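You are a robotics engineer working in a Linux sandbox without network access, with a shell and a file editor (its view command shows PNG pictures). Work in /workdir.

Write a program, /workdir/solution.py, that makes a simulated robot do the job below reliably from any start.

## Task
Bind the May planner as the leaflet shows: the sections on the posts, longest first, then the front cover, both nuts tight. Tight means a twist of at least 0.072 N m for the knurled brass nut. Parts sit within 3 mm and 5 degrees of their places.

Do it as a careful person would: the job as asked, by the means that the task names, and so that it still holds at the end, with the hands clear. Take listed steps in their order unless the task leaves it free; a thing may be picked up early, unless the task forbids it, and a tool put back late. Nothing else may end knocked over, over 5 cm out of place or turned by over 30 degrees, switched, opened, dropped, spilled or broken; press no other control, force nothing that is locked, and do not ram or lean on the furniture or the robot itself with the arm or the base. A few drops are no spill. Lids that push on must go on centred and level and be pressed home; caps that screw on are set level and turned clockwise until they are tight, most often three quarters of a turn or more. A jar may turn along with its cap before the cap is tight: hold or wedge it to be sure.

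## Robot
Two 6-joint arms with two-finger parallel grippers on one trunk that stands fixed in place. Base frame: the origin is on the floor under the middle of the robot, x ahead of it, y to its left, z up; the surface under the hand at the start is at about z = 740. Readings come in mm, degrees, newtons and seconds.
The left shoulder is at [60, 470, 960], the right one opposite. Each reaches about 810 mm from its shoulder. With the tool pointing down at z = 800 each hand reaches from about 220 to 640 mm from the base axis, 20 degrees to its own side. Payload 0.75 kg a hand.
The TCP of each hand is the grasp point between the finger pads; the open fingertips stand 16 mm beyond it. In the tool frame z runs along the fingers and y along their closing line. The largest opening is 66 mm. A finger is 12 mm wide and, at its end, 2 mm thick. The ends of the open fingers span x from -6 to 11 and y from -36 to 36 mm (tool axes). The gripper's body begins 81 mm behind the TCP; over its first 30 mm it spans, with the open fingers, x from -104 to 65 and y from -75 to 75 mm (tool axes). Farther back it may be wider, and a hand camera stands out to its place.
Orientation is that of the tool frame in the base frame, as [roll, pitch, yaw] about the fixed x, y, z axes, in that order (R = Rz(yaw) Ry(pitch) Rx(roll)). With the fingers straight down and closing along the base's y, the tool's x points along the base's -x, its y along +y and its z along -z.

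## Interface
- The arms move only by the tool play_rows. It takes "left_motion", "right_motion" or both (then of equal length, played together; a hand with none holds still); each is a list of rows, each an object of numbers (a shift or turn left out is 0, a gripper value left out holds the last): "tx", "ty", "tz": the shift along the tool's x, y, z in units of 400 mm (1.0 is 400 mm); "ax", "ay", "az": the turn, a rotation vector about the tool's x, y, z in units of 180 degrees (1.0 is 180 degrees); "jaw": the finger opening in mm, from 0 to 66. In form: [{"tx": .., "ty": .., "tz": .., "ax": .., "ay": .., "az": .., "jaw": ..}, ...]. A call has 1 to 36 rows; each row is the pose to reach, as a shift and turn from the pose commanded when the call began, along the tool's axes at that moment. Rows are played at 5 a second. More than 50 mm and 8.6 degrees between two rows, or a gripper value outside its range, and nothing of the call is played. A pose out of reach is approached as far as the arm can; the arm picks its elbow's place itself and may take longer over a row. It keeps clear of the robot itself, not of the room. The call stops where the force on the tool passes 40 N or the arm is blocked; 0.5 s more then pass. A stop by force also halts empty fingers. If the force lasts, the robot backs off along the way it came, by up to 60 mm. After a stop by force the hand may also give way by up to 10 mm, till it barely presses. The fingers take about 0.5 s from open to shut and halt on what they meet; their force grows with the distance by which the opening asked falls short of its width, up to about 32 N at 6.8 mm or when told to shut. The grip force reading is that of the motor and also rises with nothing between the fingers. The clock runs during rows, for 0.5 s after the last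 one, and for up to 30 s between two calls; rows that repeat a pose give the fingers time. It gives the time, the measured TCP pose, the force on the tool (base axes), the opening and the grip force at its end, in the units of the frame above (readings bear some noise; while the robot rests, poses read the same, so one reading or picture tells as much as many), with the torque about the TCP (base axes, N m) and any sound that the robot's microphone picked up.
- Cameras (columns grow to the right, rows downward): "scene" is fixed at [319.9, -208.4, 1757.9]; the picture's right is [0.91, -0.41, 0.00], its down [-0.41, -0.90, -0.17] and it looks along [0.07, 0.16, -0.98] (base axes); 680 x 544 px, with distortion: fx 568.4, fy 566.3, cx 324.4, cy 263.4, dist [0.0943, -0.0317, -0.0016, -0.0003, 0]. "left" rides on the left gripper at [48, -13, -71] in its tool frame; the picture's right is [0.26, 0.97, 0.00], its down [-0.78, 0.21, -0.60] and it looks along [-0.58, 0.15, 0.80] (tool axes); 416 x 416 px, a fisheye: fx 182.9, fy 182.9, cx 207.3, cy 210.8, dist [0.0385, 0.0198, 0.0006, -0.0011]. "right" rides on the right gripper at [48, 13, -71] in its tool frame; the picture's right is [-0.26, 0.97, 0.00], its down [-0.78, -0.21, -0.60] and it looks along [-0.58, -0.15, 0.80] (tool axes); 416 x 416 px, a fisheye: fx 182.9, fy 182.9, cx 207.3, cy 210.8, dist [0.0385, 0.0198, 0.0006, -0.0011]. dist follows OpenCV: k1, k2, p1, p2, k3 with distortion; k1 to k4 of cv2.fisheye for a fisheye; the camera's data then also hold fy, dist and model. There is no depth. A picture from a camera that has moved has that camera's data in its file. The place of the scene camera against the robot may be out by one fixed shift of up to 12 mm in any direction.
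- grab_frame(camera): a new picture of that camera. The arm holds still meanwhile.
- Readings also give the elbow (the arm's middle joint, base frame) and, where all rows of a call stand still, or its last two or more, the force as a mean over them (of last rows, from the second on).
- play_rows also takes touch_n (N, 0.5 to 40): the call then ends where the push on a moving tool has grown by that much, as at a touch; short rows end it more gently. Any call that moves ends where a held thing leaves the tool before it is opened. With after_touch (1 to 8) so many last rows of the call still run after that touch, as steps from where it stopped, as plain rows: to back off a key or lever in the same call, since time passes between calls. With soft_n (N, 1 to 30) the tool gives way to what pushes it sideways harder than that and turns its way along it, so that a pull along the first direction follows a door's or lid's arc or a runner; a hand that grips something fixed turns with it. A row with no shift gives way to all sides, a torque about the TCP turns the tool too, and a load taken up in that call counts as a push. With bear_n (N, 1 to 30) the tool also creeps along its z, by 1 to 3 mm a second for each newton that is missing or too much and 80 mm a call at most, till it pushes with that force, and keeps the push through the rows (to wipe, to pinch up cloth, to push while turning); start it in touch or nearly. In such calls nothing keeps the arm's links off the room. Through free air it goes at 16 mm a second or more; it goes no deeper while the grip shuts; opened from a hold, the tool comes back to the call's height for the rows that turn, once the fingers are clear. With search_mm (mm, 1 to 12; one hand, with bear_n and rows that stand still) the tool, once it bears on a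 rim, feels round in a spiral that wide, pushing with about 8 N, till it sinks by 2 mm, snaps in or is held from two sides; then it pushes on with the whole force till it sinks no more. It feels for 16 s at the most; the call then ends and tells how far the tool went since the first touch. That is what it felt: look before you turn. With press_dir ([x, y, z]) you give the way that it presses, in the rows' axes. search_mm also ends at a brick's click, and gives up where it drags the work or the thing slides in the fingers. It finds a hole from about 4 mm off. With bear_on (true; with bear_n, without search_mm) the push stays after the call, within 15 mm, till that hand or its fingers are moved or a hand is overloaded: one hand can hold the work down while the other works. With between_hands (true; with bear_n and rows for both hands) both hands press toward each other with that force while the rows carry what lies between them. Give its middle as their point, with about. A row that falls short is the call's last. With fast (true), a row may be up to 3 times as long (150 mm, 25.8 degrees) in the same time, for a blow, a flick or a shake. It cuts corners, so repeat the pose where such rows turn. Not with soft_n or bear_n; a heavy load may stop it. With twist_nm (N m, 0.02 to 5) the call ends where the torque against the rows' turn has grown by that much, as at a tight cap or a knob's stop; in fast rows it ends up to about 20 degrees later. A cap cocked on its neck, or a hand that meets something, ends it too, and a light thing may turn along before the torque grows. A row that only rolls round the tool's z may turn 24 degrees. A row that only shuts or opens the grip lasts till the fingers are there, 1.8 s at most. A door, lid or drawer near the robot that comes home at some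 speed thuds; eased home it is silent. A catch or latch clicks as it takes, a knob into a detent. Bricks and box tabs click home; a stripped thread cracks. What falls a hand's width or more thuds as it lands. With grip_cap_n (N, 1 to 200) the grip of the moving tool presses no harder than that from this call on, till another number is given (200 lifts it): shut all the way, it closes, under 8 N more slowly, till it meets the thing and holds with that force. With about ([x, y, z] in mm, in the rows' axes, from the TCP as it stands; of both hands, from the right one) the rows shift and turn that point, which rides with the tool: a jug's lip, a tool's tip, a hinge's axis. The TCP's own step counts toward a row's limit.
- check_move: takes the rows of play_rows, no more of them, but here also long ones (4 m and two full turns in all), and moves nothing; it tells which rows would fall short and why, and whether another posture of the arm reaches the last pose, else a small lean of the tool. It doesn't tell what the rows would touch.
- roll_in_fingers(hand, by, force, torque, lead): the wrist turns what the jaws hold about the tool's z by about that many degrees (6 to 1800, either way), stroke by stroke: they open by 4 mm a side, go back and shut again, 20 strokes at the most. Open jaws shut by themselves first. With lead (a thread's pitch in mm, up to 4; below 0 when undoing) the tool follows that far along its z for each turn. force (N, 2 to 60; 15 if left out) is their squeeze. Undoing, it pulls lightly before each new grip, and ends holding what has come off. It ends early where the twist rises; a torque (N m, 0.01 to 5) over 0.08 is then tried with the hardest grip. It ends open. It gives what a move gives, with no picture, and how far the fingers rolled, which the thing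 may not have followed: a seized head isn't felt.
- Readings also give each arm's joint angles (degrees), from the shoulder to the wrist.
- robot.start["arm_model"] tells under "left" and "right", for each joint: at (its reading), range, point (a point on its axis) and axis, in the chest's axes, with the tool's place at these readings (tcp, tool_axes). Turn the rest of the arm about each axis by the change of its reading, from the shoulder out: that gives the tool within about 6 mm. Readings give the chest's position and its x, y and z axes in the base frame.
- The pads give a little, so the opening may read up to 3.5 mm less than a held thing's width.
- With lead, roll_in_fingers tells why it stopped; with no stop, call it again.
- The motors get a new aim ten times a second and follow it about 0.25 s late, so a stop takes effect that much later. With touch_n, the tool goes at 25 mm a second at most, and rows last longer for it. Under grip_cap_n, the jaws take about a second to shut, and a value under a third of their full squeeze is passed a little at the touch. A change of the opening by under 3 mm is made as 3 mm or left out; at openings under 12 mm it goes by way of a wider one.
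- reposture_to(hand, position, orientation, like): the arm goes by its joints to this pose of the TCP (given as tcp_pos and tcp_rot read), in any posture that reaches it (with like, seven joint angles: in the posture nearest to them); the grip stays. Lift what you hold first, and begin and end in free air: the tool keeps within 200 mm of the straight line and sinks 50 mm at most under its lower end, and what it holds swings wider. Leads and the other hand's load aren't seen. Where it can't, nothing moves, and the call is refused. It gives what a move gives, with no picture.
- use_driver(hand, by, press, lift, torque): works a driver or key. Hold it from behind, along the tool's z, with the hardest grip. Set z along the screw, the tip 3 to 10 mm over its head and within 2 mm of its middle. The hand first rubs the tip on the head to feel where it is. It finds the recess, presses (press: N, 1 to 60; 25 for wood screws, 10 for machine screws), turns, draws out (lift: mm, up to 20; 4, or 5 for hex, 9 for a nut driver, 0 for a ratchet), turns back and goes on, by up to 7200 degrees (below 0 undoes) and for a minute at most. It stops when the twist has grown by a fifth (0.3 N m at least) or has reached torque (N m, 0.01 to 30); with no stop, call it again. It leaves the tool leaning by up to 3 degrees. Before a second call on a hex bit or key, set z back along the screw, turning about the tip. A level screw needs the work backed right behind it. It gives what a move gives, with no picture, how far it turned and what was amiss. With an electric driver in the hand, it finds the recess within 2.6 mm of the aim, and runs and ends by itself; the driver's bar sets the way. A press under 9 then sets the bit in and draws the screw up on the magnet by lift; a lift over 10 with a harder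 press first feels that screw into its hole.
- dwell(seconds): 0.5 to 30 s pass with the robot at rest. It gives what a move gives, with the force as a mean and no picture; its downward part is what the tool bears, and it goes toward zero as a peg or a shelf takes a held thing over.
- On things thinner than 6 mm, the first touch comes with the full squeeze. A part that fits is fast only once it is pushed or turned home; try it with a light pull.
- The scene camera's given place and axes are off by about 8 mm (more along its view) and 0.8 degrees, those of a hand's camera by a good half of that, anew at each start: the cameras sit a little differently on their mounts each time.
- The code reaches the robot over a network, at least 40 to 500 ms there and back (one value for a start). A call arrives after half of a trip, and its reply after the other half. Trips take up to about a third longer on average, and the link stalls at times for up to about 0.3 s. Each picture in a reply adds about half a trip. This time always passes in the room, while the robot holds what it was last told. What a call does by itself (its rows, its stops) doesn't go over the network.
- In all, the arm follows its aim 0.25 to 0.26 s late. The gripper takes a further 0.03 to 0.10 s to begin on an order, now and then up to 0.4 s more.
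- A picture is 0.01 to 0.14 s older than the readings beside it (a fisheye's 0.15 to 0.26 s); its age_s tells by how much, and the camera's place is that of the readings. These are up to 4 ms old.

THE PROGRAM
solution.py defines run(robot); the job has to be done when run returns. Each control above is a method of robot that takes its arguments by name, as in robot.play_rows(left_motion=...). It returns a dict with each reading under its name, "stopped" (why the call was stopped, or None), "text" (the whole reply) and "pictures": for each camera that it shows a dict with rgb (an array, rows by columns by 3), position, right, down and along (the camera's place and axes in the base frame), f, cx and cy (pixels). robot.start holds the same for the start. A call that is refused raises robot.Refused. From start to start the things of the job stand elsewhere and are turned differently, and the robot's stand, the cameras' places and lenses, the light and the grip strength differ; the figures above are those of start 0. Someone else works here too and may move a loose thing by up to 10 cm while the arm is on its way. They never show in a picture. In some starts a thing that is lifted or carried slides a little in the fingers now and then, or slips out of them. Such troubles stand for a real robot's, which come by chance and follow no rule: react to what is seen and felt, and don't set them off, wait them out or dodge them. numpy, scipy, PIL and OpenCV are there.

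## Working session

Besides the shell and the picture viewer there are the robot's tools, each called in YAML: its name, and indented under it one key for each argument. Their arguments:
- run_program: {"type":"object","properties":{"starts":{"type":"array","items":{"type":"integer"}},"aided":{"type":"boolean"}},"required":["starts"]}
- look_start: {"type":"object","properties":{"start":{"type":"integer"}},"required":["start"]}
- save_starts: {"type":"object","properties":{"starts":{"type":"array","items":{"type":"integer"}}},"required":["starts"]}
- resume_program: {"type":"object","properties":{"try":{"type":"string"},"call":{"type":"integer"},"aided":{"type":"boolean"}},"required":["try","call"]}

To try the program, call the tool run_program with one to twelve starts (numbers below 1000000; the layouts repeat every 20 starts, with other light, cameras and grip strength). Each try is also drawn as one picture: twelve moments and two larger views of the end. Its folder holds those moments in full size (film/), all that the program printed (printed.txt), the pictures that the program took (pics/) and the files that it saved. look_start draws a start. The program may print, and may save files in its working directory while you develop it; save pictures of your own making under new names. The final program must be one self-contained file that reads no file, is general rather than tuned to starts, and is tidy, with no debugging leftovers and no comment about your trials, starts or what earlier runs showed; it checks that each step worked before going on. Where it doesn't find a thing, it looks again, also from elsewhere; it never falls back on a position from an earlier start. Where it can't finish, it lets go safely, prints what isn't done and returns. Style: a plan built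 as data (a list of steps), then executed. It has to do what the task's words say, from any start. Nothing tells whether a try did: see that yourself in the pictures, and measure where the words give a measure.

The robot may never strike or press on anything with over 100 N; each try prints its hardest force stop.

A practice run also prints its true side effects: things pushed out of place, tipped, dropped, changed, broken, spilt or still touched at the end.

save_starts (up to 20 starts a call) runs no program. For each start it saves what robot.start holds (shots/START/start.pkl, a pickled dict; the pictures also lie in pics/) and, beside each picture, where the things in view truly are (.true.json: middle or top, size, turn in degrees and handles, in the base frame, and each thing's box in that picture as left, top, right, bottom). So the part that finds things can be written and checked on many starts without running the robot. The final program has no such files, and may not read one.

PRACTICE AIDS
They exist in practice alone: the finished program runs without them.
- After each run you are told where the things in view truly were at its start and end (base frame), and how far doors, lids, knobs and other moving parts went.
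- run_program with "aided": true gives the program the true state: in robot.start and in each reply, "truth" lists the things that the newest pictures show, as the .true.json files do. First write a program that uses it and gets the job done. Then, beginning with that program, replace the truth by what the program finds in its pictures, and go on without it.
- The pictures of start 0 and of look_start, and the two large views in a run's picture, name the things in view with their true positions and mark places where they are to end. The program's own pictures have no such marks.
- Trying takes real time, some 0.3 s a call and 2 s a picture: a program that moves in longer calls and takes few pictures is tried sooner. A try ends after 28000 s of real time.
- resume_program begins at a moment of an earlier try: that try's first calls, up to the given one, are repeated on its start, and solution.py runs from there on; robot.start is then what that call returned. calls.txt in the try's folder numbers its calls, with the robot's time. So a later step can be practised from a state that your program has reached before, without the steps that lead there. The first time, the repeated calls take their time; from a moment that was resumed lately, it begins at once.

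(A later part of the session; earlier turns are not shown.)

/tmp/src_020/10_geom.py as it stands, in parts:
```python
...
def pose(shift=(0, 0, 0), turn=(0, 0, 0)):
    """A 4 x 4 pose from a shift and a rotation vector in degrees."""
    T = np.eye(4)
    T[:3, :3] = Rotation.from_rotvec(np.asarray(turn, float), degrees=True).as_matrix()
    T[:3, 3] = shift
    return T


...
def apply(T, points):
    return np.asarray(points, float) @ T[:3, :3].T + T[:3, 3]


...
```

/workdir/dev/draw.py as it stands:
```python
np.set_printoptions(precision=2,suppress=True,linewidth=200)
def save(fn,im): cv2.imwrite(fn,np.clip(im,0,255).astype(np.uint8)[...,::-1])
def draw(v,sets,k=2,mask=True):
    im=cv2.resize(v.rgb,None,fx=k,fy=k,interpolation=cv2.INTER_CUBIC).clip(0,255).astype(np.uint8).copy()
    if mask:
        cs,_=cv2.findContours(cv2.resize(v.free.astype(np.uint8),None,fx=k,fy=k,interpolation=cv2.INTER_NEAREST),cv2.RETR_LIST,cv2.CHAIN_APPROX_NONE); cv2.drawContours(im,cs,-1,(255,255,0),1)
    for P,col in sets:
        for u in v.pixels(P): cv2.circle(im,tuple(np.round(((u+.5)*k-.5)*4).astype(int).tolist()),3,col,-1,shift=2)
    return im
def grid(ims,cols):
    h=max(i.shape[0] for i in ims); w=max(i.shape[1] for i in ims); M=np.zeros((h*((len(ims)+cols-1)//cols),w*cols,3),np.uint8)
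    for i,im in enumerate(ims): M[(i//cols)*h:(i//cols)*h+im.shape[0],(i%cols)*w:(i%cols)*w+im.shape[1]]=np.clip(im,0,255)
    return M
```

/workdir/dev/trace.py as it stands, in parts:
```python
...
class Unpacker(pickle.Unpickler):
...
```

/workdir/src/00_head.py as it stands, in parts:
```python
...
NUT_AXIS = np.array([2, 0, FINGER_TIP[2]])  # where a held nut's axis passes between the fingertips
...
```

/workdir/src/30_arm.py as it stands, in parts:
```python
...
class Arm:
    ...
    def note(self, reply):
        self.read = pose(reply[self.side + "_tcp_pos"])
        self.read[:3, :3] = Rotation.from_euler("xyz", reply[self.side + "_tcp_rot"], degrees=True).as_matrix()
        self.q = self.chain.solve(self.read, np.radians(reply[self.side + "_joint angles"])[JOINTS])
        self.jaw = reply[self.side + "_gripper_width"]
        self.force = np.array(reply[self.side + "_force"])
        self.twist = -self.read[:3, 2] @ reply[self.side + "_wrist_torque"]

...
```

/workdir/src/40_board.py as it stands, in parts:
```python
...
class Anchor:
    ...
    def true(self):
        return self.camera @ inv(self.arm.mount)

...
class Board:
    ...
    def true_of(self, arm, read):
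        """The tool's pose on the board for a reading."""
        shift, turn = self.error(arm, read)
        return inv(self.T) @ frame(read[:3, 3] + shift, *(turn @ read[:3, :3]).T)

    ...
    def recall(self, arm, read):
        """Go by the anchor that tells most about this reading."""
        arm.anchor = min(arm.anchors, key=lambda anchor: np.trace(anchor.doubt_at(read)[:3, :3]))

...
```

```bash
cd /workdir && cat > dev/strokes.py <<'E'
import pickle,sys,numpy as np
np.set_printoptions(precision=1,suppress=True,linewidth=220)
for run in sys.argv[1:]:
    L=pickle.load(open(f'/workdir/runs/{run}/log.pkl','rb'))
    prev=None; out=[]
    for i,(n,kw,r) in enumerate(L):
        if 'left_tcp_pos' not in r: continue
        m=kw.get('left_motion')
        if m and prev is not None and len(m)==15 and abs(m[-1]['tx'])+abs(m[-1]['tz'])<1e-6:
            g=r['left_gripper_width']<20
            out.append(f"{'G' if g else 'o'}{r['left_tcp_pos'][2]-prev['left_tcp_pos'][2]:+.1f}/{r['left_force'][2]:+.0f}")
        prev=r
    print(run,' '.join(o for o in out if o[0]=='G')); print('   free',' '.join(o for o in out if o[0]=='o'))
E
python dev/strokes.py 021_start{1,3,6,8,9,11,18}
```

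```text
021_start1 G-0.2/+1 G-0.4/+2 G+0.0/+2 G-0.5/-0 G+0.7/-0 G-0.1/+0 G-0.3/+0 G+0.4/+0 G-0.7/+2 G+3.5/-4 G-1.4/+1 G+0.6/+1 G-0.3/+1 G+3.0/-2
   free o-0.4/+1 o-0.2/+0 o+1.1/+1 o+0.1/-0 o+0.4/+0 o+0.4/+0 o+0.1/-1 o+0.1/-0 o-1.0/-0 o+0.1/-0 o-0.8/-0 o+1.3/+0 o+0.9/-0 o+0.2/-1 o-0.9/-1 o+0.6/-0
021_start3 G+0.4/+0 G-0.1/-0 G-0.2/+1 G-0.3/+1 G+0.9/+0 G-0.1/-0 G-0.6/+1 G-0.4/-0 G-0.2/+0 G-0.5/+3 G+0.5/-0 G-0.4/+0 G+0.2/-0 G+0.9/-0
   free o-0.5/-0 o-0.1/+1 o+2.1/-0 o+0.7/+1 o-0.9/-0 o-1.2/-1 o+0.5/+1 o+2.1/+0 o-1.1/+1 o+0.5/+0 o+2.8/-1 o+1.1/+0 o+1.6/+1 o-0.9/+0 o+2.4/+1 o+1.6/+0
021_start6 G+0.3/+0 G-0.1/+1 G-0.9/+2 G+0.6/-0 G+0.4/+0 G-0.2/-1 G-0.1/+0 G-0.3/+1 G+0.0/-0 G-0.7/+1 G-0.7/+3 G+0.5/-0 G+0.2/-0 G+1.1/-0
   free o+0.1/+0 o-0.1/+0 o-0.4/+0 o-0.3/-0 o+0.3/+0 o+0.2/+0 o-0.1/-0 o-0.4/-0 o+0.5/+0 o+2.8/-0 o+1.2/-0 o+0.3/-1 o+1.2/-1 o-0.1/-0 o+0.8/-0 o+2.0/+0
021_start8 G-0.4/+0 G+0.2/+1 G+0.3/-1 G-0.3/+0 G+0.3/+0 G-0.1/+1 G+0.0/+0 G-0.5/+0 G-0.4/-0 G-0.2/+1 G-0.3/-0 G+0.9/+2 G-0.6/+1 G-0.4/+0
   free o+0.0/+0 o+0.2/-0 o+0.1/-0 o+0.5/-0 o+0.4/-0 o+0.2/+1 o+0.3/-0 o+0.4/+0 o+0.6/+1 o-0.2/+1 o+1.0/+0 o-0.4/-0 o-0.6/-0 o-0.9/-0 o-0.7/+1 o-0.7/-0
021_start9 G-1.1/+0 G-0.5/-0 G-0.2/+1 G-0.3/-0 G-0.3/-0 G+0.2/+1 G+0.2/+0 G-0.1/+1 G-0.5/+0 G+0.3/-0 G+1.5/+0 G+0.1/-0 G-0.2/+1 G+2.7/-2
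   free o-2.3/-0 o-0.9/+1 o-0.8/+0 o-0.6/+0 o-0.2/-0 o-0.3/+1 o-0.1/-0 o-1.6/+0 o+1.4/-1 o+0.4/+0 o-0.5/-1 o-2.0/+0 o-0.1/+0 o+0.3/+0 o+1.0/-0 o-2.3/-1 o+1.8/-1
021_start11 G+0.3/-0 G+0.1/+0 G+0.4/-0 G+0.0/-1 G-0.4/-0 G-0.4/+1 G-0.2/+0 G-0.6/+0 G+0.1/+1 G+0.0/+0 G-0.3/+1 G+1.3/+4 G+1.3/+0 G+1.2/+1
   free o-1.2/+0 o+0.3/-0 o+0.2/+0 o+0.0/+0 o+0.6/+0 o+0.8/+0 o+1.1/-1 o+1.4/-0 o-2.7/+0 o-0.5/+0 o+1.3/+0 o+0.1/+0 o-0.3/+0 o+0.9/-0 o+0.5/+1 o-0.8/+0
021_start18 G-0.7/-0 G-0.1/+0 G+0.3/-1 G-0.2/-0 G+0.2/+0 G-0.1/+0 G-0.3/+0 G-0.6/-0 G-0.4/+1 G+0.3/+0 G-0.9/-1 G-0.5/+1 G+1.0/-1 G-0.2/-0
   free o-0.6/-0 o+0.2/-0 o-0.2/+0 o+0.0/-1 o+0.3/-0 o+0.2/-0 o+0.1/+0 o+0.4/-0 o-0.5/-0 o+0.1/-0 o+0.2/-0 o+0.5/-0 o+1.3/-0 o-0.3/-1 o-0.7/+0 o+0.1/+0
```

```bash
cd /workdir && cat dev/pp.py; cat dev/replay.py; grep -n "track" runs/021_start9/dbg.txt | sed -n 5,12p | cut -c1-150; python - <<'E'
import json
d=json.load(open('shots/0/pics/000_scene.true.json')) if __import__('os').path.exists('shots/0/pics/000_scene.true.json') else None
for t in (d if isinstance(d,list) else d.get('things',d)): print(str(t)[:260])
E
```

```text
import sys,pickle,cv2,numpy as np
def pics(run):
    L=pickle.load(open(f'/workdir/runs/{run}/log.pkl','rb'))
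    return [None]+[cv2.imdecode(list(r['pictures'].values())[0]['rgb'],1)[...,::-1] for n,kw,r in L if n=='grab_frame']
ims=[]
for a in sys.argv[3:]:
    run,ns=a.split(':'); P=pics(run)
    for n in ns.split(','):
        x0,y0,x1,y1,k=eval(sys.argv[2]); im=cv2.resize(P[int(n)][y0:y1,x0:x1],None,fx=k,fy=k,interpolation=cv2.INTER_CUBIC); cv2.putText(im,f'{run[4:]}:{n}',(5,20),0,.6,(255,255,255),2); ims.append(im)
c=int(sys.argv[1]); ims+=[0*ims[0]]*(-len(ims)%c)
cv2.imwrite('/tmp/m.png',np.vstack([np.hstack(ims[i:i+c]) for i in range(0,len(ims),c)]))
# usage: replay.py RUN [pics cols scale]: replays offline with the run's own solution.py (env NEW=1: with src), writes /tmp/dbg.txt and /tmp/m.png
import os,sys; os.environ['DBG']='/tmp/dbg.txt'
def boot(name):
    if os.environ.get('NEW'):
        exec(open('/workdir/dev/lib.py').read(),globals()); exec(compile(open('/workdir/dev/trace.py').read(),'trace','exec'),globals())
        if os.environ.get('EXP'): exec(open(os.environ['EXP']).read(),globals())
    else:
        exec(compile(open(f'/workdir/runs/{name}/solution.py').read(),'solution','exec'),globals()); exec(open('/workdir/dev/draw.py').read(),globals())
    np.set_printoptions(precision=2,suppress=True,linewidth=200)
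def replay(name):
    os.makedirs('/tmp/snaps',exist_ok=True); STATE['dir']='/tmp/snaps'
    try: _run(Recorder(None,load_log(f'/workdir/runs/{name}/log.pkl'))); snap()
    except SystemExit as e: P(e)
def show(pics,cols=4,k=1,out='/tmp/m.png'):
    ims=[]
    for n in pics:
        sh=[s for s in SHOTS if s[1]==n]
        if not sh: continue
        im=draw(sh[0][2],[(s[3],(255,0,0) if s[0]=='track' else (0,0,255)) for s in sh],k,False); cv2.putText(im,str(n),(5,20),0,.7,(255,255,255),2); ims.append(im)
    save(out,grid(ims,cols))
if __name__=='__main__':
    if os.path.exists('/tmp/m.png'): os.remove('/tmp/m.png')
    boot(sys.argv[1]); replay(sys.argv[1])
    if len(sys.argv)>2: show(eval(sys.argv[2]),int(sys.argv[3]),int(sys.argv[4]))
22:[30/10] track left 96/98 0.15 at [ -2. 374. 177.] inn [ 3.  -0.6  2.4 -0.1 -0.  -0.2] sig [0.6 0.3 0.3]
23:[30/10] track right 95/96 0.17 at [  -7. -372.  177.] inn [ 0.4  0.4  3.8 -0.2  0.1 -0.4] sig [0.6 0.4 0.4]
26:[32/11] track left 285/296 0.09 at [ 46.  50. 119.] inn [-1.8  1.6 -1.   0.5 -0.3 -0. ] sig [0.1 0.1 0.1]
27:[34/12] track left 202/212 0.10 at [53. 50. 75.] inn [ 0.6  0.1  0.8 -0.1 -0.1  0.1] sig [0.1 0.2 0.1]
38:[51/15] track left 139/150 0.09 at [38. 48. 89.] inn [-0.2  0.1 -0.7  0.1  0.1 -0. ] sig [0.1 0.2 0.1]
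40:[53/16] track left 39/49 0.10 at [54. 48. 77.] inn [-0.3  0.  -0.5  0.1  0.  -0. ] sig [0.2 0.4 0.2]
49:[60/17] track left 42/52 0.06 at [51. 48. 62.] inn [-0.3  0.1 -0.5  0.1  0.  -0. ] sig [0.1 0.4 0.2]
52:[62/18] track left 37/47 0.07 at [51. 48. 59.] inn [ 0.1 -0.2  0.   0.  -0.   0. ] sig [0.2 0.4 0.2]
{'name': 'blue planner section', 'centre': [397.0, 230.0, 760.0], 'size': [196.0, 55.0, 4.0], 'yaw': -90.0, 'tilt': 0, 'foot_top_z': [758.0, 762.0], 'box': [246, 84, 298, 179]}
{'name': 'purple planner section', 'centre': [313.0, -280.0, 760.0], 'size': [184.0, 55.0, 4.0], 'yaw': -90.0, 'tilt': 0, 'foot_top_z': [758.0, 762.0], 'box': [305, 350, 371, 461]}
{'name': 'orange planner section', 'centre': [483.0, -280.0, 760.0], 'size': [172.0, 55.0, 4.0], 'yaw': -90.0, 'tilt': 0, 'foot_top_z': [758.0, 762.0], 'box': [388, 309, 460, 415]}
{'name': 'yellow planner section', 'centre': [567.0, 230.0, 760.0], 'size': [160.0, 55.0, 4.0], 'yaw': -90.0, 'tilt': 0, 'foot_top_z': [758.0, 762.0], 'box': [316, 49, 378, 135]}
{'name': 'green planner section', 'centre': [312.0, 230.0, 760.0], 'size': [148.0, 55.0, 4.0], 'yaw': -90.0, 'tilt': 0, 'foot_top_z': [758.0, 762.0], 'box': [192, 113, 250, 186]}
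{'name': 'red planner section', 'centre': [568.0, -280.0, 760.0], 'size': [136.0, 55.0, 4.0], 'yaw': -90.0, 'tilt': 0, 'foot_top_z': [758.0, 762.0], 'box': [435, 299, 500, 385]}
{'name': 'pink planner section', 'centre': [398.0, -280.0, 760.0], 'size': [124.0, 55.0, 4.0], 'yaw': -90.0, 'tilt': 0, 'foot_top_z': [758.0, 762.0], 'box': [349, 342, 409, 422]}
{'name': 'planner front cover', 'centre': [482.0, 230.0, 759.0], 'size': [112.0, 55.0, 3.0], 'yaw': -90.0, 'tilt': 0, 'foot_top_z': [758.0, 761.0], 'box': [280, 78, 330, 141]}
{'name': 'knurled brass nut', 'centre': [380.0, 15.0, 755.0], 'size': [16.0, 16.0, 12.0], 'yaw': 90.0, 'tilt': 0, 'foot_top_z': [749.0, 761.0], 'box': [297, 229, 306, 239]}
{'name': 'knurled brass nut', 'centre': [380.0, -65.0, 755.0], 'size': [16.0, 16.0, 12.0], 'yaw': 90.0, 'tilt': 0, 'foot_top_z': [749.0, 761.0]}
{'name': 'binding board', 'centre': [440.0, -25.0, 752.0], 'size': [740.0, 330.0, 24.0], 'yaw': -90.0, 'tilt': 0, 'foot_top_z': [740.0, 764.0], 'box': [179, 33, 517, 476]}
{'name': 'planner back board', 'centre': [490.0, -25.0, 781.0], 'size': [200.0, 55.0, 41.0], 'yaw': -90.0, 'tilt': 0, 'foot_top_z': [761.0, 802.0], 'box': [329, 174, 403, 283]}
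```

```bash
cd /workdir && cat dev/lib.py | head -30; cat > dev/tilts.py <<'E'
import os,sys,glob,re; os.environ['DBG']='/tmp/dbg.txt'
exec(open('/workdir/dev/lib.py').read()); exec(compile(open('/workdir/dev/trace.py').read(),'trace','exec'))
np.set_printoptions(precision=1,suppress=True,linewidth=250)
for run_ in sys.argv[1:]:
    L=pickle.load(open(f'/workdir/runs/{run_}/log.pkl','rb'))
    steps=[(int(m[1]),m[2]) for m in re.finditer(r'\[(\d+)/\d+\] step (.*)',open(f'/workdir/runs/{run_}/dbg.txt').read())]+[(len(L)-1,'end')]
    STATE['robot']=None
    for (a,t),(b,_) in zip(steps,steps[1:]):
        if 'nut' not in t: continue
        f=f'/workdir/runs/{run_}/snap_{b}.pkl'
        if not os.path.exists(f): continue
        d=Unpacker(open(f,'rb')).load()[3]; arm=d['left']; B=d['board']; out=[]
        for i in range(a,b):
            n,kw,r=L[i]; m=kw.get('left_motion')
            if not m or r['left_gripper_width']>20 or not(len(m)>=8 and abs(m[-1]['tx'])+abs(m[-1]['tz'])<1e-6 or 'grip_cap_n' in kw and kw['grip_cap_n']>100): continue
            arm.note(r); B.recall(arm,arm.read@pose(turn=-(arm.rolled-(-45))*Z)); T=B.true_of(arm,arm.read)
            out.append('(%+.1f %+.1f z%.0f)'%(*np.degrees(T[:2,2]),apply(T,NUT_AXIS)[2]))
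        print(run_,t[10:16],' '.join(out))
E
python dev/tilts.py 021_start{1,3,6,8,9,11,18}
```

```text
import glob,pickle,os,sys,json
for _f in sorted(glob.glob('/workdir/src/*.py')): exec(compile(open(_f).read(),_f,'exec'))
exec(open('/workdir/dev/draw.py').read())
def TRACE(*a): pass
021_start1 first  (-0.1 +0.6 z50) (+0.4 +1.3 z49) (+0.4 +1.1 z49) (+0.8 +1.6 z50) (+0.9 +1.5 z49) (+0.7 +1.5 z50) (+0.6 +1.5 z50) (+0.7 +1.4 z50) (+0.6 +1.6 z50)
021_start1 second (-1.3 -0.7 z49) (-0.6 -0.0 z50) (-0.7 -0.0 z49) (+0.0 -0.3 z56) (-0.1 -0.7 z52) (-0.0 -0.6 z54) (+0.2 -0.6 z53) (+0.8 -0.9 z56) (+1.3 -1.1 z56) (-0.7 -0.8 z54)
021_start3 first  (+0.0 +1.0 z51) (+0.3 +1.9 z51) (+0.2 +1.6 z50) (+0.1 +2.1 z51) (+0.1 +1.8 z51) (-0.2 +1.8 z51) (+0.2 +1.5 z51) (+0.3 +1.5 z50) (+0.4 +2.0 z51)
021_start3 second (-0.7 +0.5 z51) (-0.3 +0.6 z52) (-0.3 +0.4 z52) (-0.2 +0.5 z52) (-0.3 +0.5 z52) (-0.6 +0.8 z53) (-0.7 +0.7 z53) (-0.9 +0.7 z53) (-1.1 +1.2 z53)
021_start6 first  (+0.3 +0.0 z50) (+0.6 +1.0 z50) (+0.6 +1.0 z49) (+0.7 +1.1 z50) (+0.8 +0.9 z52) (+0.8 +0.9 z53) (+0.9 +1.2 z53) (+1.0 +1.1 z52) (+0.9 +1.5 z52)
021_start6 second (-0.5 -0.8 z50) (-0.3 -0.5 z51) (-0.7 -0.3 z54) (-0.6 -0.3 z52) (-0.6 -0.5 z52) (-0.5 -0.5 z52) (-0.3 -0.5 z52) (-0.1 -0.5 z54) (+0.2 -0.6 z53)
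021_start8 first  (+0.3 -0.3 z50) (+0.2 +0.4 z49) (-0.3 +0.2 z50) (-0.3 +0.3 z50) (-0.2 +0.2 z50) (-0.2 +0.2 z51) (-0.1 +0.1 z52) (+0.0 +0.1 z52) (+0.3 -0.0 z53)
021_start8 second (+0.3 -0.2 z49) (+0.4 +0.3 z49) (+0.5 +0.6 z49) (+0.4 +0.7 z49) (+0.2 +0.8 z49) (+0.3 +0.8 z50) (+0.4 +0.9 z49) (+0.2 +0.8 z50) (+0.5 +0.9 z49)
021_start9 first  (+0.1 -0.4 z50) (+0.3 -0.1 z50) (-0.0 -0.0 z52) (-0.3 +0.1 z49) (-0.1 +0.1 z50) (-0.2 +0.1 z50) (-0.5 +0.5 z50) (-1.1 +0.3 z50) (-0.9 +0.4 z52)
021_start9 second (-0.1 +0.4 z51) (+0.2 +0.8 z52) (+0.1 +0.9 z51) (+0.1 +1.1 z52) (+0.1 +1.1 z52) (+0.3 +0.9 z53) (+0.2 +1.0 z54) (+0.2 +1.0 z54) (+1.1 +1.4 z53) (+2.4 +2.8 z50)
021_start11 first  (-0.2 +0.6 z50) (+0.0 +0.5 z50) (-0.2 +1.0 z51) (-0.0 +0.9 z51) (-0.1 +0.6 z51) (-0.1 +0.6 z52) (+0.1 +0.3 z52) (+0.1 +0.4 z53) (-0.2 +0.7 z50)
021_start11 second (+0.6 +1.3 z50) (+0.8 +1.9 z49) (+0.9 +1.6 z51) (+0.9 +1.8 z52) (+0.9 +1.7 z52) (+0.5 +1.8 z51) (+0.5 +1.8 z53) (+0.7 +1.7 z53) (+1.0 +1.6 z53)
021_start18 first  (+0.1 +0.2 z49) (+0.5 +0.6 z50) (+0.4 +0.6 z51) (+0.1 +0.6 z51) (-0.2 +0.9 z51) (-0.3 +0.8 z51) (-0.2 +0.8 z51) (-0.2 +0.7 z51) (-0.5 +0.9 z52)
021_start18 second (-0.6 -0.4 z50) (-0.6 -0.5 z49) (-0.2 +0.0 z50) (-0.5 -0.1 z50) (-0.7 -0.5 z50) (-0.5 -0.2 z51) (-0.3 -0.3 z52) (-0.1 +0.0 z52) (-0.0 -0.1 z52)
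```

```bash
cd /workdir && cat > dev/slips.py <<'E'
import pickle,sys,glob,os,numpy as np
np.set_printoptions(precision=0,suppress=True,linewidth=220)
for f in sorted(glob.glob('/workdir/runs/0[2-9]*/log.pkl')):
    if len(sys.argv)>1 and sys.argv[1] not in f: continue
    L=pickle.load(open(f,'rb'))
    for i,(n,kw,r) in enumerate(L):
        if r.get('stopped') and 'held thing' in r['stopped']:
            side='left' if 'left hand' in r['stopped'] else 'right'
            j=max(k for k in range(i) if 'grip_cap_n' in L[k][1] and side+'_motion' in L[k][1])
            g=L[j][2]
            print(f.split('/')[3],i,side,'calls',i-j,'dt %.1f'%(r['clock']-g['clock']),'moved',np.array(r[side+'_tcp_pos'])-g[side+'_tcp_pos'],'rows',len(kw[side+'_motion']),r['stopped'][11:18],'jaw',g[side+'_gripper_width'],r[side+'_gripper_width'],[l for l in r['text'].split('\n') if 'thud' in l or 'sound' in l])
E
python dev/slips.py
```

```text
020_start7 182 left calls 2 dt 1.8 moved [-0.  1. 12.] rows 7 row 1 ( jaw 54.1 45.0 []
020_start7 205 left calls 2 dt 2.8 moved [-0. -0. 66.] rows 7 row 6 ( jaw 54.1 45.2 []
020_start8 58 left calls 3 dt 5.6 moved [ 31. -92.  66.] rows 19 row 6 ( jaw 54.2 45.4 []
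020_start9 55 left calls 2 dt 2.7 moved [ 0.  0. 66.] rows 6 row 5 ( jaw 54.2 45.0 []
020_start9 179 right calls 2 dt 2.8 moved [-2. -2. 66.] rows 6 row 5 ( jaw 54.1 45.0 []
021_start1 823 left calls 55 dt 63.8 moved [-1. -2.  6.] rows 3 row 1 ( jaw 14.2 0.0 []
021_start3 146 right calls 2 dt 3.3 moved [-2. -3. 63.] rows 6 row 5 ( jaw 54.2 45.2 []
021_start7 200 left calls 3 dt 6.2 moved [ -66. -167.   74.] rows 17 row 11  jaw 54.1 44.7 []
```

View /workdir/runs/021_start7/film.png

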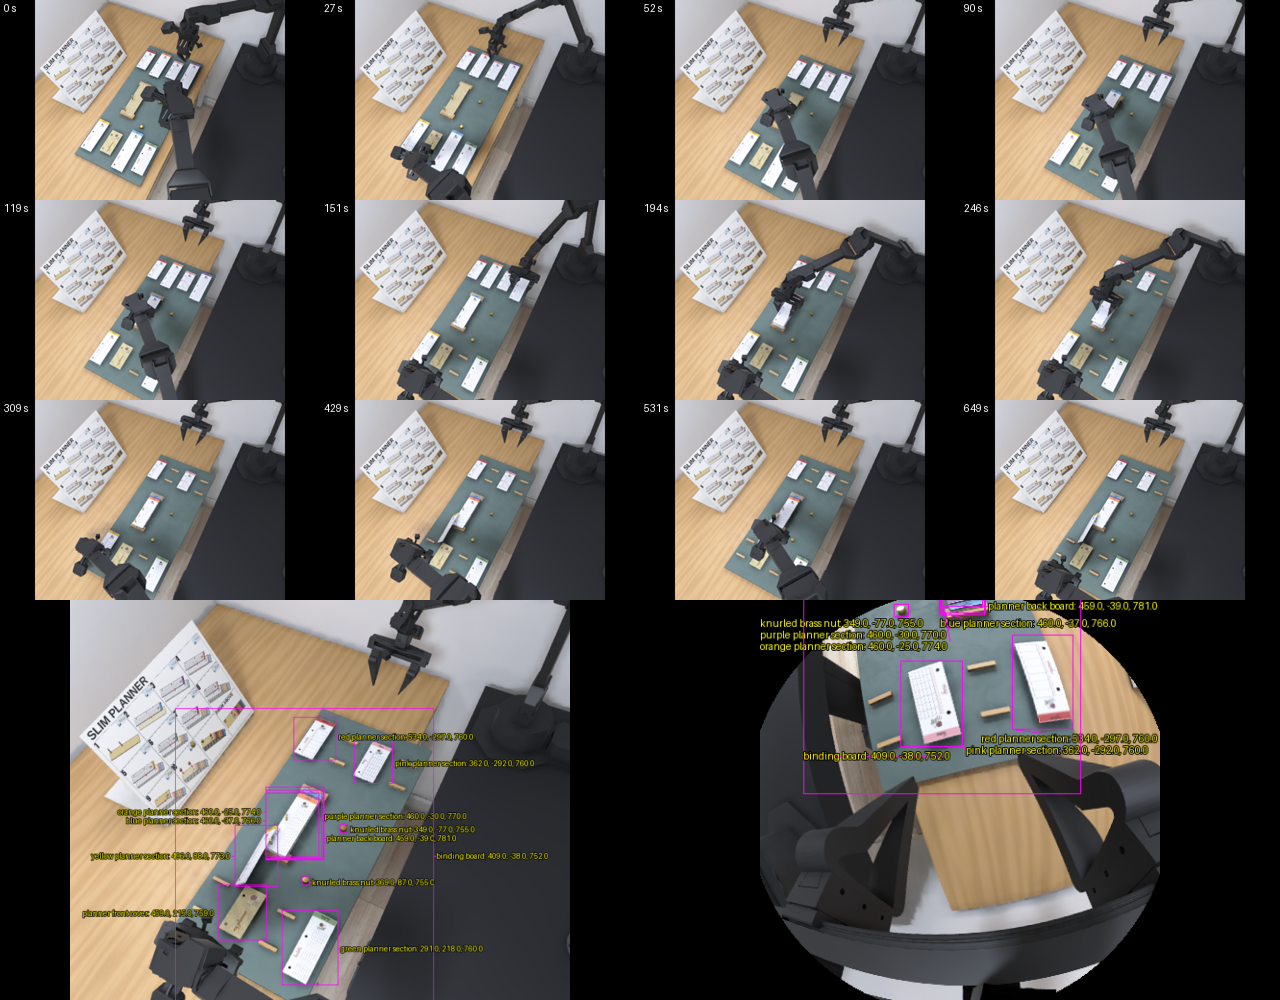

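```bash
cd /workdir && awk '/step put the orange/,/step put the yellow/' runs/021_start11/dbg.txt | grep -v "  low\|track" | cut -c1-170; echo; grep -B22 "SETBACK" runs/021_start6/dbg.txt | cut -c1-150
```

```text
[128/28] step put the orange section on the posts
[130/29] leaf right 193/196 0.31 inn [ 1.7  2.8 -1.5  1.5  2.   0.6] sig [0.  0.1 0.1 0.1 0.5 0. ]
[132/30] leaf right 189/192 0.22 inn [ 0.1 -0.  -0.7 -0.1 -0.6 -0. ] sig [0.  0.1 0.1 0.1 0.3 0. ]
[139/30] grip 54.4 [  -0.8  -68.1    9.4 -117.5 -118.   -18.9]
[143/31] held right 150/170 0.20 inn [-0.8  0.1 -0.2 -0.3 -0.3  0.1] sig [0.  0.1 0.1 0.1 0.2 0. ]
[145/32] held right 154/170 0.23 inn [ 0.  -0.   0.2  0.1  0.  -0. ] sig [0.  0.1 0.1 0.1 0.2 0. ]
[156/33] held right 151/170 0.18 inn [-0.  0. -0.  0.  0.  0.] sig [0.  0.1 0.1 0.1 0.2 0. ]
[156/33] holes [ 1.2  0.8 -4.3  0.7  0.8 -5. ] push 0.9
[158/34] held right 152/169 0.24 inn [ 0.1 -0.   0.2  0.1  0.1 -0. ] sig [0.  0.1 0.1 0.1 0.2 0. ]
[158/34] holes [-1.2 -0.9 -9.2 -0.8 -0.9 -9.6] push -0.6
[168/35] seated right 151/192 0.20 inn [-0.8  1.3  3.4  0.5 -0.1 -0.2] sig [0.  0.2 0.2 0.1 0.4 0. ]
[168/35] SETBACK the orange section doesn't lie on the stack
[177/37] board [399.2 -39.8 745.6   0.    0.    0.1]
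[179/38] leaf right 175/198 0.28 inn [ 0.5  1.9  0.1 -0.9 -1.2  0.1] sig [0.  0.1 0.2 0.2 0.4 0. ]
[181/39] leaf right 174/192 0.27 inn [-0.9  0.3 -0.4  0.2 -0.4  0. ] sig [0.  0.1 0.1 0.1 0.3 0. ]
[188/39] grip 54.4 [  -1.4  -68.5    7.6 -117.8 -117.5  -18.4]
[192/40] held right 169/171 0.22 inn [-1.3 -3.4 -0.8  4.1  1.6 -0. ] sig [0.  0.1 0.1 0.1 0.2 0. ]
[194/41] held right 166/171 0.20 inn [ 0.  -0.   0.   0.   0.1 -0. ] sig [0.  0.1 0.1 0.1 0.2 0. ]
[205/42] held right 156/171 0.23 inn [0.  0.  0.1 0.1 0.1 0. ] sig [0.  0.1 0.1 0.1 0.2 0. ]
[205/42] holes [-0.7  0.1 -4.9 -1.2  0.1 -4.3] push 0.2
[207/43] held right 155/171 0.25 inn [ 0.  -0.   0.1  0.1 -0.  -0. ] sig [0.  0.1 0.1 0.1 0.2 0. ]
[207/43] holes [-1.6 -0.4 -9.6 -1.6 -0.4 -9.1] push 0.1
[219/44] seated right 175/194 0.24 inn [ 3.2  0.7  3.  -0.1 -1.2 -0.3] sig [0.  0.1 0.1 0.1 0.4 0. ]
[219/44] SETBACK the orange section doesn't lie on the stack
[228/46] board [399.2 -39.8 745.6   0.    0.    0.1]
[230/47] leaf right 172/194 0.25 inn [ 0.1  1.9  1.6 -0.2 -2.2  0. ] sig [0.  0.1 0.2 0.2 0.4 0. ]
[232/48] leaf right 170/191 0.21 inn [-0.8  0.1 -0.1  0.  -0.5  0.1] sig [0.  0.1 0.1 0.1 0.3 0. ]
[238/48] grip 54.4 [  -1.1  -69.1    9.  -117.5 -117.9  -18.3]
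[242/49] held right 163/170 0.14 inn [-1.1 -2.3 -0.5  0.5  0.9 -0.1] sig [0.  0.1 0.1 0.1 0.2 0. ]
[244/50] held right 163/170 0.16 inn [ 0.  -0.   0.1  0.1  0.1  0. ] sig [0.  0.1 0.1 0.1 0.2 0. ]
[254/51] held right 152/170 0.19 inn [-0.   0.1 -0.2 -0.1  0.2  0. ] sig [0.  0.1 0.1 0.1 0.2 0. ]
[254/51] holes [ 0.4 -0.1 -5.2  0.5 -0.1 -5. ] push -1.0
[256/52] held right 160/170 0.21 inn [ 0.   0.1  0.  -0.   0.2  0. ] sig [0.  0.1 0.1 0.1 0.2 0. ]
[256/52] holes [ -1.2  -0.7 -11.3  -1.1  -0.7 -10.7] push -1.1
[266/53] seated right 182/192 0.23 inn [ 2.5  1.   2.9  0.1 -1.7 -0.3] sig [0.  0.1 0.1 0.1 0.3 0. ]
[269/53] step put the yellow section on the posts

[399/76] board [394.3  78.9 752.9   0.    0.   -0.4]
[399/76] step screw the first nut tight
[401/77] track left 119/138 0.24 at [-46.  26. 127.] inn [  5.3 -11.9   6.3   0.5   1.5  -0.5] sig [0.5 0.8 0.4]
[401/77] nut? [-58. -45.   6.] [-58.41 -44.59  11.22] 34 36 0.4402750966192294 0.27182135
[401/77] nut? [ -32. -220.    6.] [ -26.29 -222.97   12.86] 16 36 0.4937804220421128 0.2213871
[401/77] nut? [ 120. -297.    6.] [ 116.45 -302.37   12.66] 18 36 0.2629972583681939 0.21545629
[401/77] nut? [  33. -219.    6.] [  30.46 -222.88   12.98] 18 36 0.3163155720207618 0.19862525
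[401/77] nut? [-45. 294.   6.] [-42.29 291.14  10.87] 13 36 0.4219602859637049 0.18701081
[401/77] nut? [-139.  294.    6.] [-141.99  292.4    10.92] 17 36 0.27668749972855006 0.15355733
[403/78] track left 64/81 0.34 at [-56. -46.  64.] inn [ 0.7 -1.6  3.1 -0.2  1.4 -0.2] sig [0.5 1.3 0.5]
[403/78] nutfit left 36/36 0.62 inn [ 4.5  2.3  0.1 -0.   0.  -0. ] sig [0.2 0.2 0.3 0.1 0.1 0.1]
[405/79] track left 34/38 0.40 at [-53. -43.  36.] inn [-0.8  0.1 -1.2  0.1  0.   0.3] sig [0.9 1.5 0.7]
[405/79] track left 34/39 0.25 at [-61. -45.  34.] inn [-9.6 -1.8 -3.7  0.1 -1.3  0.7] sig [10.2 13.8  3.4]
[405/79] nutfit left 26/36 0.68 inn [ 1.2  1.1  0.1  0.   0.  -0. ] sig [0.2 0.2 0.3 0.1 0.1 0.1]
[406/79]   low [-0.1  0.3 19.8] yaw 0.19 push 0.0 lag 0.0
[407/79]   low [ 0.1  0.7 17.2] yaw 0.09 push -0.6 lag 0.8
[408/79]   low [-0.3 -0.  12.7] yaw -0.01 push 3.9 lag 0.0
[409/79]   low [-0.3 -0.  12.7] yaw -0.01 push 3.6 lag 0.7
[410/79]   low [-0.3 -0.  12.8] yaw -0.01 push 4.7 lag 1.3
[411/79]   low [-0.3 -0.  12.8] yaw 0.09 push 5.1 lag 1.8
[412/79]   low [-0.2  0.1 12.7] yaw -0.11 push 3.2 lag 2.1
[413/79]   low [-0.1 -0.  12.6] yaw -0.21 push 5.2 lag 2.3
[413/79] SETBACK the fingers didn't reach the board beside the nut
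```

```bash
cd /workdir && awk '/step screw the second/,/step slide the board back/' runs/021_start1/dbg.txt | grep -v "  low\|track\|nut?" | cut -c1-130 | head -90
```

```text
[566/88] step screw the second nut tight
[574/92] nutfit left 27/36 0.40 inn [ 0.9 -1.4 -0.   0.  -0.   0. ] sig [0.2 0.1 0.3 0.1 0.1 0.1]
[576/93] nutfit left 36/36 0.28 inn [-0.   0.   0.1  0.   0.  -0. ] sig [0.2 0.1 0.3 0.1 0.1 0.1]
[588/94] nutfit left 32/36 0.38 inn [ 1.6  0.3  0.1  0.   0.  -0. ] sig [0.2 0.1 0.2 0.1 0.1 0.1]
[588/94] in hand [0.41 0.35 4.24]
[592/95] nutfit left 24/36 0.31 inn [ 0.   0.2 -0.1 -0.   0.   0. ] sig [0.2 0.1 0.2 0.1 0.1 0.1]
[592/95] in hand [0.36 0.53 4.3 ]
[603/96] set 3.2971290780302027 3.2971290780302027
[607/96]   centre [-1.7 -1.2 -3.5] [-0.9  1.9 -0.2]
[608/96]   centre [-1.5 -1.5 -3.5] [-0.2  0.2 -0.8]
[609/96]   centre [-1.2 -2.3 -2.6] [ 1.6 -1.2 -0.5]
[610/96]   centre [-1.6 -2.  -2.4] [ 0.6  0.1 -1.4]
[611/96]   centre [-1.3 -1.9 -1.8] [ 0.4 -1.4 -1.5]
[612/96]   centre [-0.9 -3.  -2.6] [ 1.4 -1.2 -0.1]
[613/96]   centre [-0.6 -3.3 -2.3] [ 1.8 -1.9  0.4]
[614/96]   centre [-1.5 -2.2 -1.8] [-1.9  1.3 -1. ]
[615/96]   centre [-0.1 -3.3 -1.8] [ 0.4 -1.4  0.2]
[616/96]   centre [-1.5 -1.5 -1.8] [ 0.9 -1.  -0.8]
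[617/96]   centre [-0.5  0.6 -1.9] [-0.7  0.6  0.2]
[619/96] stroke 448.0261528791268 14.2 0.052080123245662184 [-0.3  0.1  0.4] [70.27 12.47 49.98]
[622/96]   centre [-1.2 -0.1 -1.4] [-0.4 -0.1 -0.1]
[624/96] stroke 718.0261528791268 14.2 0.05675966192398053 [ 0.3 -1.4  2.4] [70.14 12.67 49.38]
[627/96]   centre [-0.6 -2.  -2.9] [ 2.3 -1.4 -0.5]
[628/96]   centre [-1.7 -0.8 -3. ] [ 0.6  0.1 -0.7]
[629/96]   centre [-2.1 -0.3 -2.8] [-0.6  0.  -1.1]
[630/96]   centre [-1.8  0.  -2.8] [ 1.4 -1.2 -1.1]
[631/96]   centre [-2.   0.1 -2.4] [ 0.9  0.  -1.4]
[632/96]   centre [ 0.5 -2.4  3.5] [ 3.5 -2.9 -0.4]
[633/96]   centre [ 0.6 -2.4  3.6] [ 3.  -2.7  0. ]
[634/96]   centre [ 1.4 -2.2  3.3] [ 2.  -1.2 -0.6]
[635/96]   centre [ 1.1 -1.7  2.7] [ 1.7 -2.6  0.2]
[636/96]   centre [-0.6 -1.6  2.1] [-0.5  0.8 -0.2]
[637/96]   centre [-0.1 -0.8  1.9] [-1.4  1.1  0.8]
[638/96]   centre [ 0.3 -1.2  2.1] [ 2.4 -1.9  0.5]
[639/96]   centre [-0.3 -0.6  2.1] [-0.6  0.1 -0.1]
[640/96]   centre [ 0.1 -0.9  2.1] [-0.6  0.7  0.4]
[641/96]   centre [-1.6  0.4  0.8] [-3.1  2.2 -0.4]
[642/96]   centre [-1.4  0.3  0.8] [ 0.5 -1.4  0.4]
[643/96] SETBACK the fingers don't settle round the nut
[654/98] board [394.5  78.7 749.9   0.    0.   -0.6]
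[658/100] bears 0.26110935
[675/100]   centre [0.  1.2 0.5] [ 3.1 -2.   0.2]
[677/100] stroke 988.0261528791268 14.5 0.02891785642095035 [-0.8  0.7 -4.2] [68.92 13.4  55.92]
[680/100]   centre [-0.5 -2.7  5.9] [ 2.5 -1.9  0.5]
[681/100]   centre [-2.  -1.3  4.9] [-1.5  1.6 -0.8]
[682/100]   centre [-0.9 -2.   5. ] [ 0.3  0.  -0.4]
[683/100]   centre [-1.  -1.9  5. ] [0.4 1.3 0.1]
[684/100]   centre [-2.8 -0.   3.4] [-2.8  2.4 -0.3]
[685/100]   centre [-1.9 -1.1  2.9] [-0.6  0.6  1.1]
[686/100]   centre [-2.6 -0.  -0.8] [-2.2  1.   0.4]
[687/100]   centre [-2.7  0.  -0.2] [-0.5  0.7 -0.6]
[688/100]   centre [-0.7 -1.3  1.7] [ 0.3  1.  -1.2]
[689/100]   centre [ 1.6 -0.9  2.1] [ 1.3 -1.1 -0.2]
[690/100]   centre [ 1.6 -0.9  2.2] [-0.3 -0.4 -0.7]
[691/100]   centre [ 1.7 -0.2  2. ] [-2.5  1.5  0.7]
[692/100]   centre [1.3 0.2 2.1] [-2.3  1.7 -0.1]
[693/100]   centre [ 2.1 -0.6  2. ] [-0.3 -0.7  0. ]
[694/100]   centre [ 0.7  0.5 -0.5] [-2.1  1.4 -0.2]
[695/100]   centre [ 1.8 -0.2 -1.2] [ 2.9 -2.8 -2.1]
[696/100] SETBACK the fingers don't settle round the nut
[705/102] board [394.5  78.7 749.9   0.    0.   -0.6]
[709/104] bears 0.28954947
[725/104]   centre [-0.1  0.3  0.7] [ 1.2 -1.  -1.1]
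[727/104] stroke 1258.0261528791268 14.5 0.07158505483484832 [ 1.1 -1.2  1.2] [67.48 12.26 51.35]
[730/104]   centre [-1.4  0.5  1.1] [-0.3  0.6 -0.3]
[731/104]   centre [ 1.4 -1.2  0.8] [ 3.6 -2.8  0.5]
[732/104]   centre [-0.6  0.6  0.9] [ 0.9 -0.9 -1.1]
[734/104] stroke 1528.0261528791268 14.5 0.0673378326607154 [ 0.5 -3.   0.7] [67.71 12.49 53.45]
[737/104]   centre [ 0.5 -0.2  2.3] [ 1.6 -1.4 -0.9]
[738/104]   centre [0.6 0.6 2.5] [ 1.  -0.4 -0.1]
[739/104]   centre [-0.2  1.   2.6] [-2.4  1.1 -0.6]
[740/104]   centre [1.2 0.1 2.4] [1.  0.  0.7]
[741/104]   centre [-0.3  1.5  0.3] [-2.8  2.1  0.7]
[742/104]   centre [1.3 0.2 1.4] [ 3.2 -3.4 -0.9]
[744/104] stroke 1798.0261528791268 14.5 0.005862416046787462 [ 2.4 -1.4  1.1] [68.76 13.11 52.46]
[747/104]   centre [-2.9  0.3  0.7] [ 0.7 -0.7 -1. ]
[748/104]   centre [ 0.  -1.4  1. ] [ 2.2 -2.9 -0.6]
[750/104] stroke 2068.026152879127 14.5 0.0649799491409808 [ 2.2 -1.6 -2.2] [71.74 12.35 55.78]
[753/104]   centre [-1.5 -0.5  5.1] [ 0.2  1.5 -0.3]
[754/104]   centre [-0.3 -1.1  5.3] [ 1.3 -1.   0.1]
[755/104]   centre [-0.3 -1.1  5.2] [ 1.  -2.1 -0.2]
[756/104]   centre [-1.6 -0.1  4.4] [-1.5  1.4 -0.3]
[757/104]   centre [-0.3 -1.   4.3] [ 0.8 -1.4  0.5]
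[758/104]   centre [-1.6 -0.   0.7] [-1.1  1.   0.6]
[759/104]   centre [-3.3  1.9  0.4] [-0.5 -0.1 -0.6]
[760/104]   centre [ 0.1 -0.6  1.7] [ 1.1 -1.   0. ]
[823/104] SETBACK stopped in row 1 (left hand): the held thing left the tool; the commanded pose is now the measured one
[835/106] board [394.5  78.7 749.9   0.    0.   -0.6]
[839/108] bears 0.25376987
[854/108]   centre [ 1.1 -0.7  1.4] [ 2.  -1.1 -0.4]
```

```bash
cd /workdir && grep "^\[\(16[0-9]\|21[0-9]\|26[0-9]\)/" runs/021_start11/dbg.txt | grep -v "  low" | cut -c1-170; (timeout 550 python dev/replay.py 021_start6 "[77,78,79]" 3 2; cp /tmp/m.png /tmp/m6.png) & (sleep 1; wait) ; wait; ls -la /tmp/m6.png
```

```text
[168/35] track right 72/106 0.18 at [53. 29. 70.] inn [-0.8 -0.2  0.9  0.1 -0.3  0. ] sig [0.1 0.3 0.1]
[168/35] seated right 151/192 0.20 inn [-0.8  1.3  3.4  0.5 -0.1 -0.2] sig [0.  0.2 0.2 0.1 0.4 0. ]
[168/35] SETBACK the orange section doesn't lie on the stack
[219/44] track right 121/162 0.24 at [50. 35. 70.] inn [ 0.4  0.1 -0.2 -0.1  0.2  0.1] sig [0.1 0.2 0.1]
[219/44] seated right 175/194 0.24 inn [ 3.2  0.7  3.  -0.1 -1.2 -0.3] sig [0.  0.1 0.1 0.1 0.4 0. ]
[219/44] SETBACK the orange section doesn't lie on the stack
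[266/53] track right 90/121 0.15 at [50. 33. 71.] inn [-0.2 -0.2  0.1 -0.  -0.  -0. ] sig [0.1 0.3 0.1]
[266/53] seated right 182/192 0.23 inn [ 2.5  1.   2.9  0.1 -1.7 -0.3] sig [0.  0.1 0.1 0.1 0.3 0. ]
[269/53] step put the yellow section on the posts
Trying to screw the first nut tight: the fingers didn't reach the board beside the nut
The planner is bound.
-rw-r--r-- 1 agent agent 2235112 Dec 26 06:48 /tmp/m6.png
```

View /tmp/m6.png

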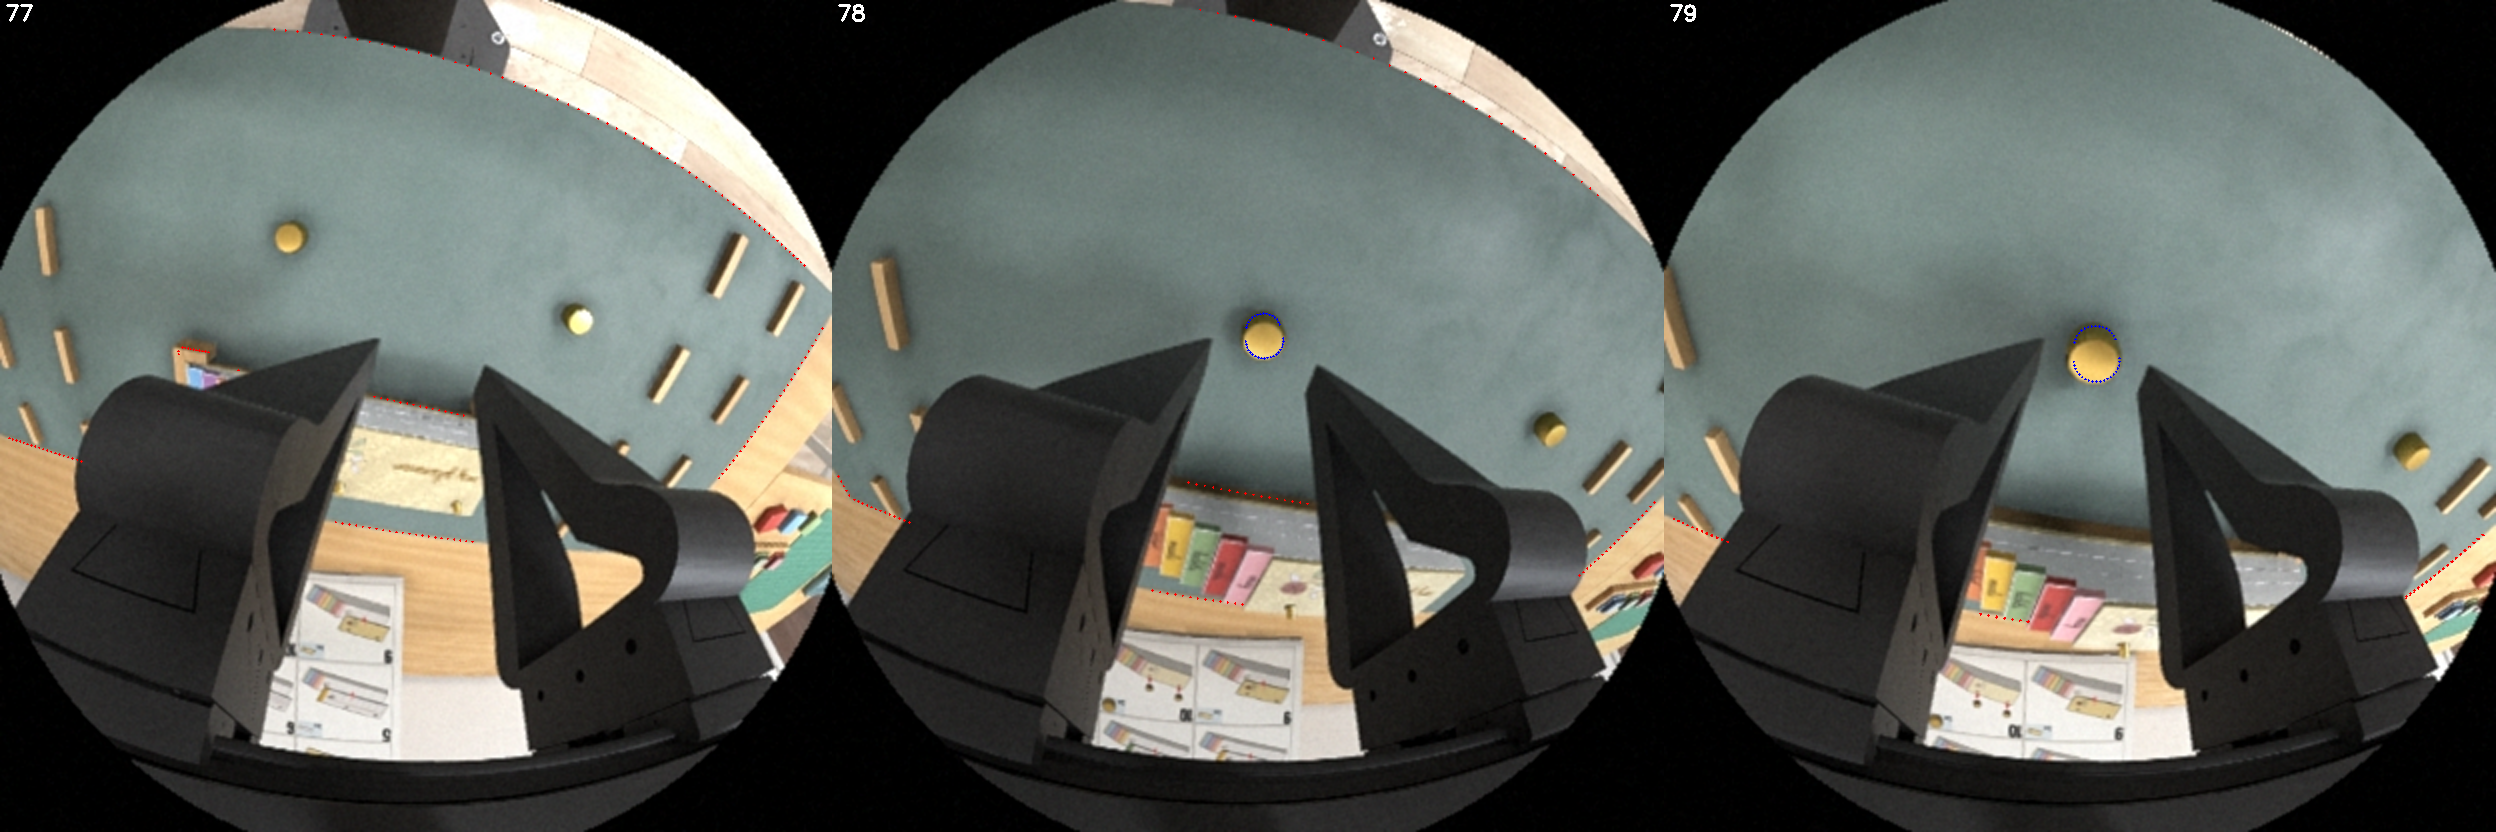

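```bash
cd /workdir && timeout 550 python dev/replay.py 021_start11 "[28,35,44,53]" 2 2 >/dev/null; cp /tmp/m.png /tmp/m11.png; grep seated runs/021_start11/dbg.txt | cut -c1-120
```

```text
[75/19] seated left 196/215 0.23 inn [ 0.2 -0.   1.   0.2  0.9  0. ] sig [0.  0.1 0.1 0.1 0.4 0. ]
[125/28] seated right 157/204 0.18 inn [-0.  -0.1  2.8 -0.1  0.8 -0.5] sig [0.  0.1 0.2 0.1 0.5 0. ]
[168/35] seated right 151/192 0.20 inn [-0.8  1.3  3.4  0.5 -0.1 -0.2] sig [0.  0.2 0.2 0.1 0.4 0. ]
[219/44] seated right 175/194 0.24 inn [ 3.2  0.7  3.  -0.1 -1.2 -0.3] sig [0.  0.1 0.1 0.1 0.4 0. ]
[266/53] seated right 182/192 0.23 inn [ 2.5  1.   2.9  0.1 -1.7 -0.3] sig [0.  0.1 0.1 0.1 0.3 0. ]
[311/60] seated left 171/184 0.20 inn [-0.1 -0.6  1.3  0.   0.8 -0.2] sig [0.  0.1 0.1 0.1 0.3 0. ]
[354/67] seated left 146/176 0.24 inn [ 0.   0.4  1.  -0.9  0.6 -0.1] sig [0.  0.1 0.1 0.1 0.4 0. ]
[397/75] seated right 154/164 0.34 inn [ 0.3  1.3  2.  -0.   1.   0. ] sig [0.  0.1 0.1 0.1 0.3 0.1]
[434/82] seated right 146/152 0.16 inn [-0.2  0.6  1.1  0.2  0.6  0.5] sig [0.  0.1 0.1 0.1 0.2 0. ]
[482/95] seated left 98/146 0.09 inn [ 0.1 -0.1  0.1 -0.   0.  -0.2] sig [0.  0.2 0.2 0.2 0.4 0.1]
```

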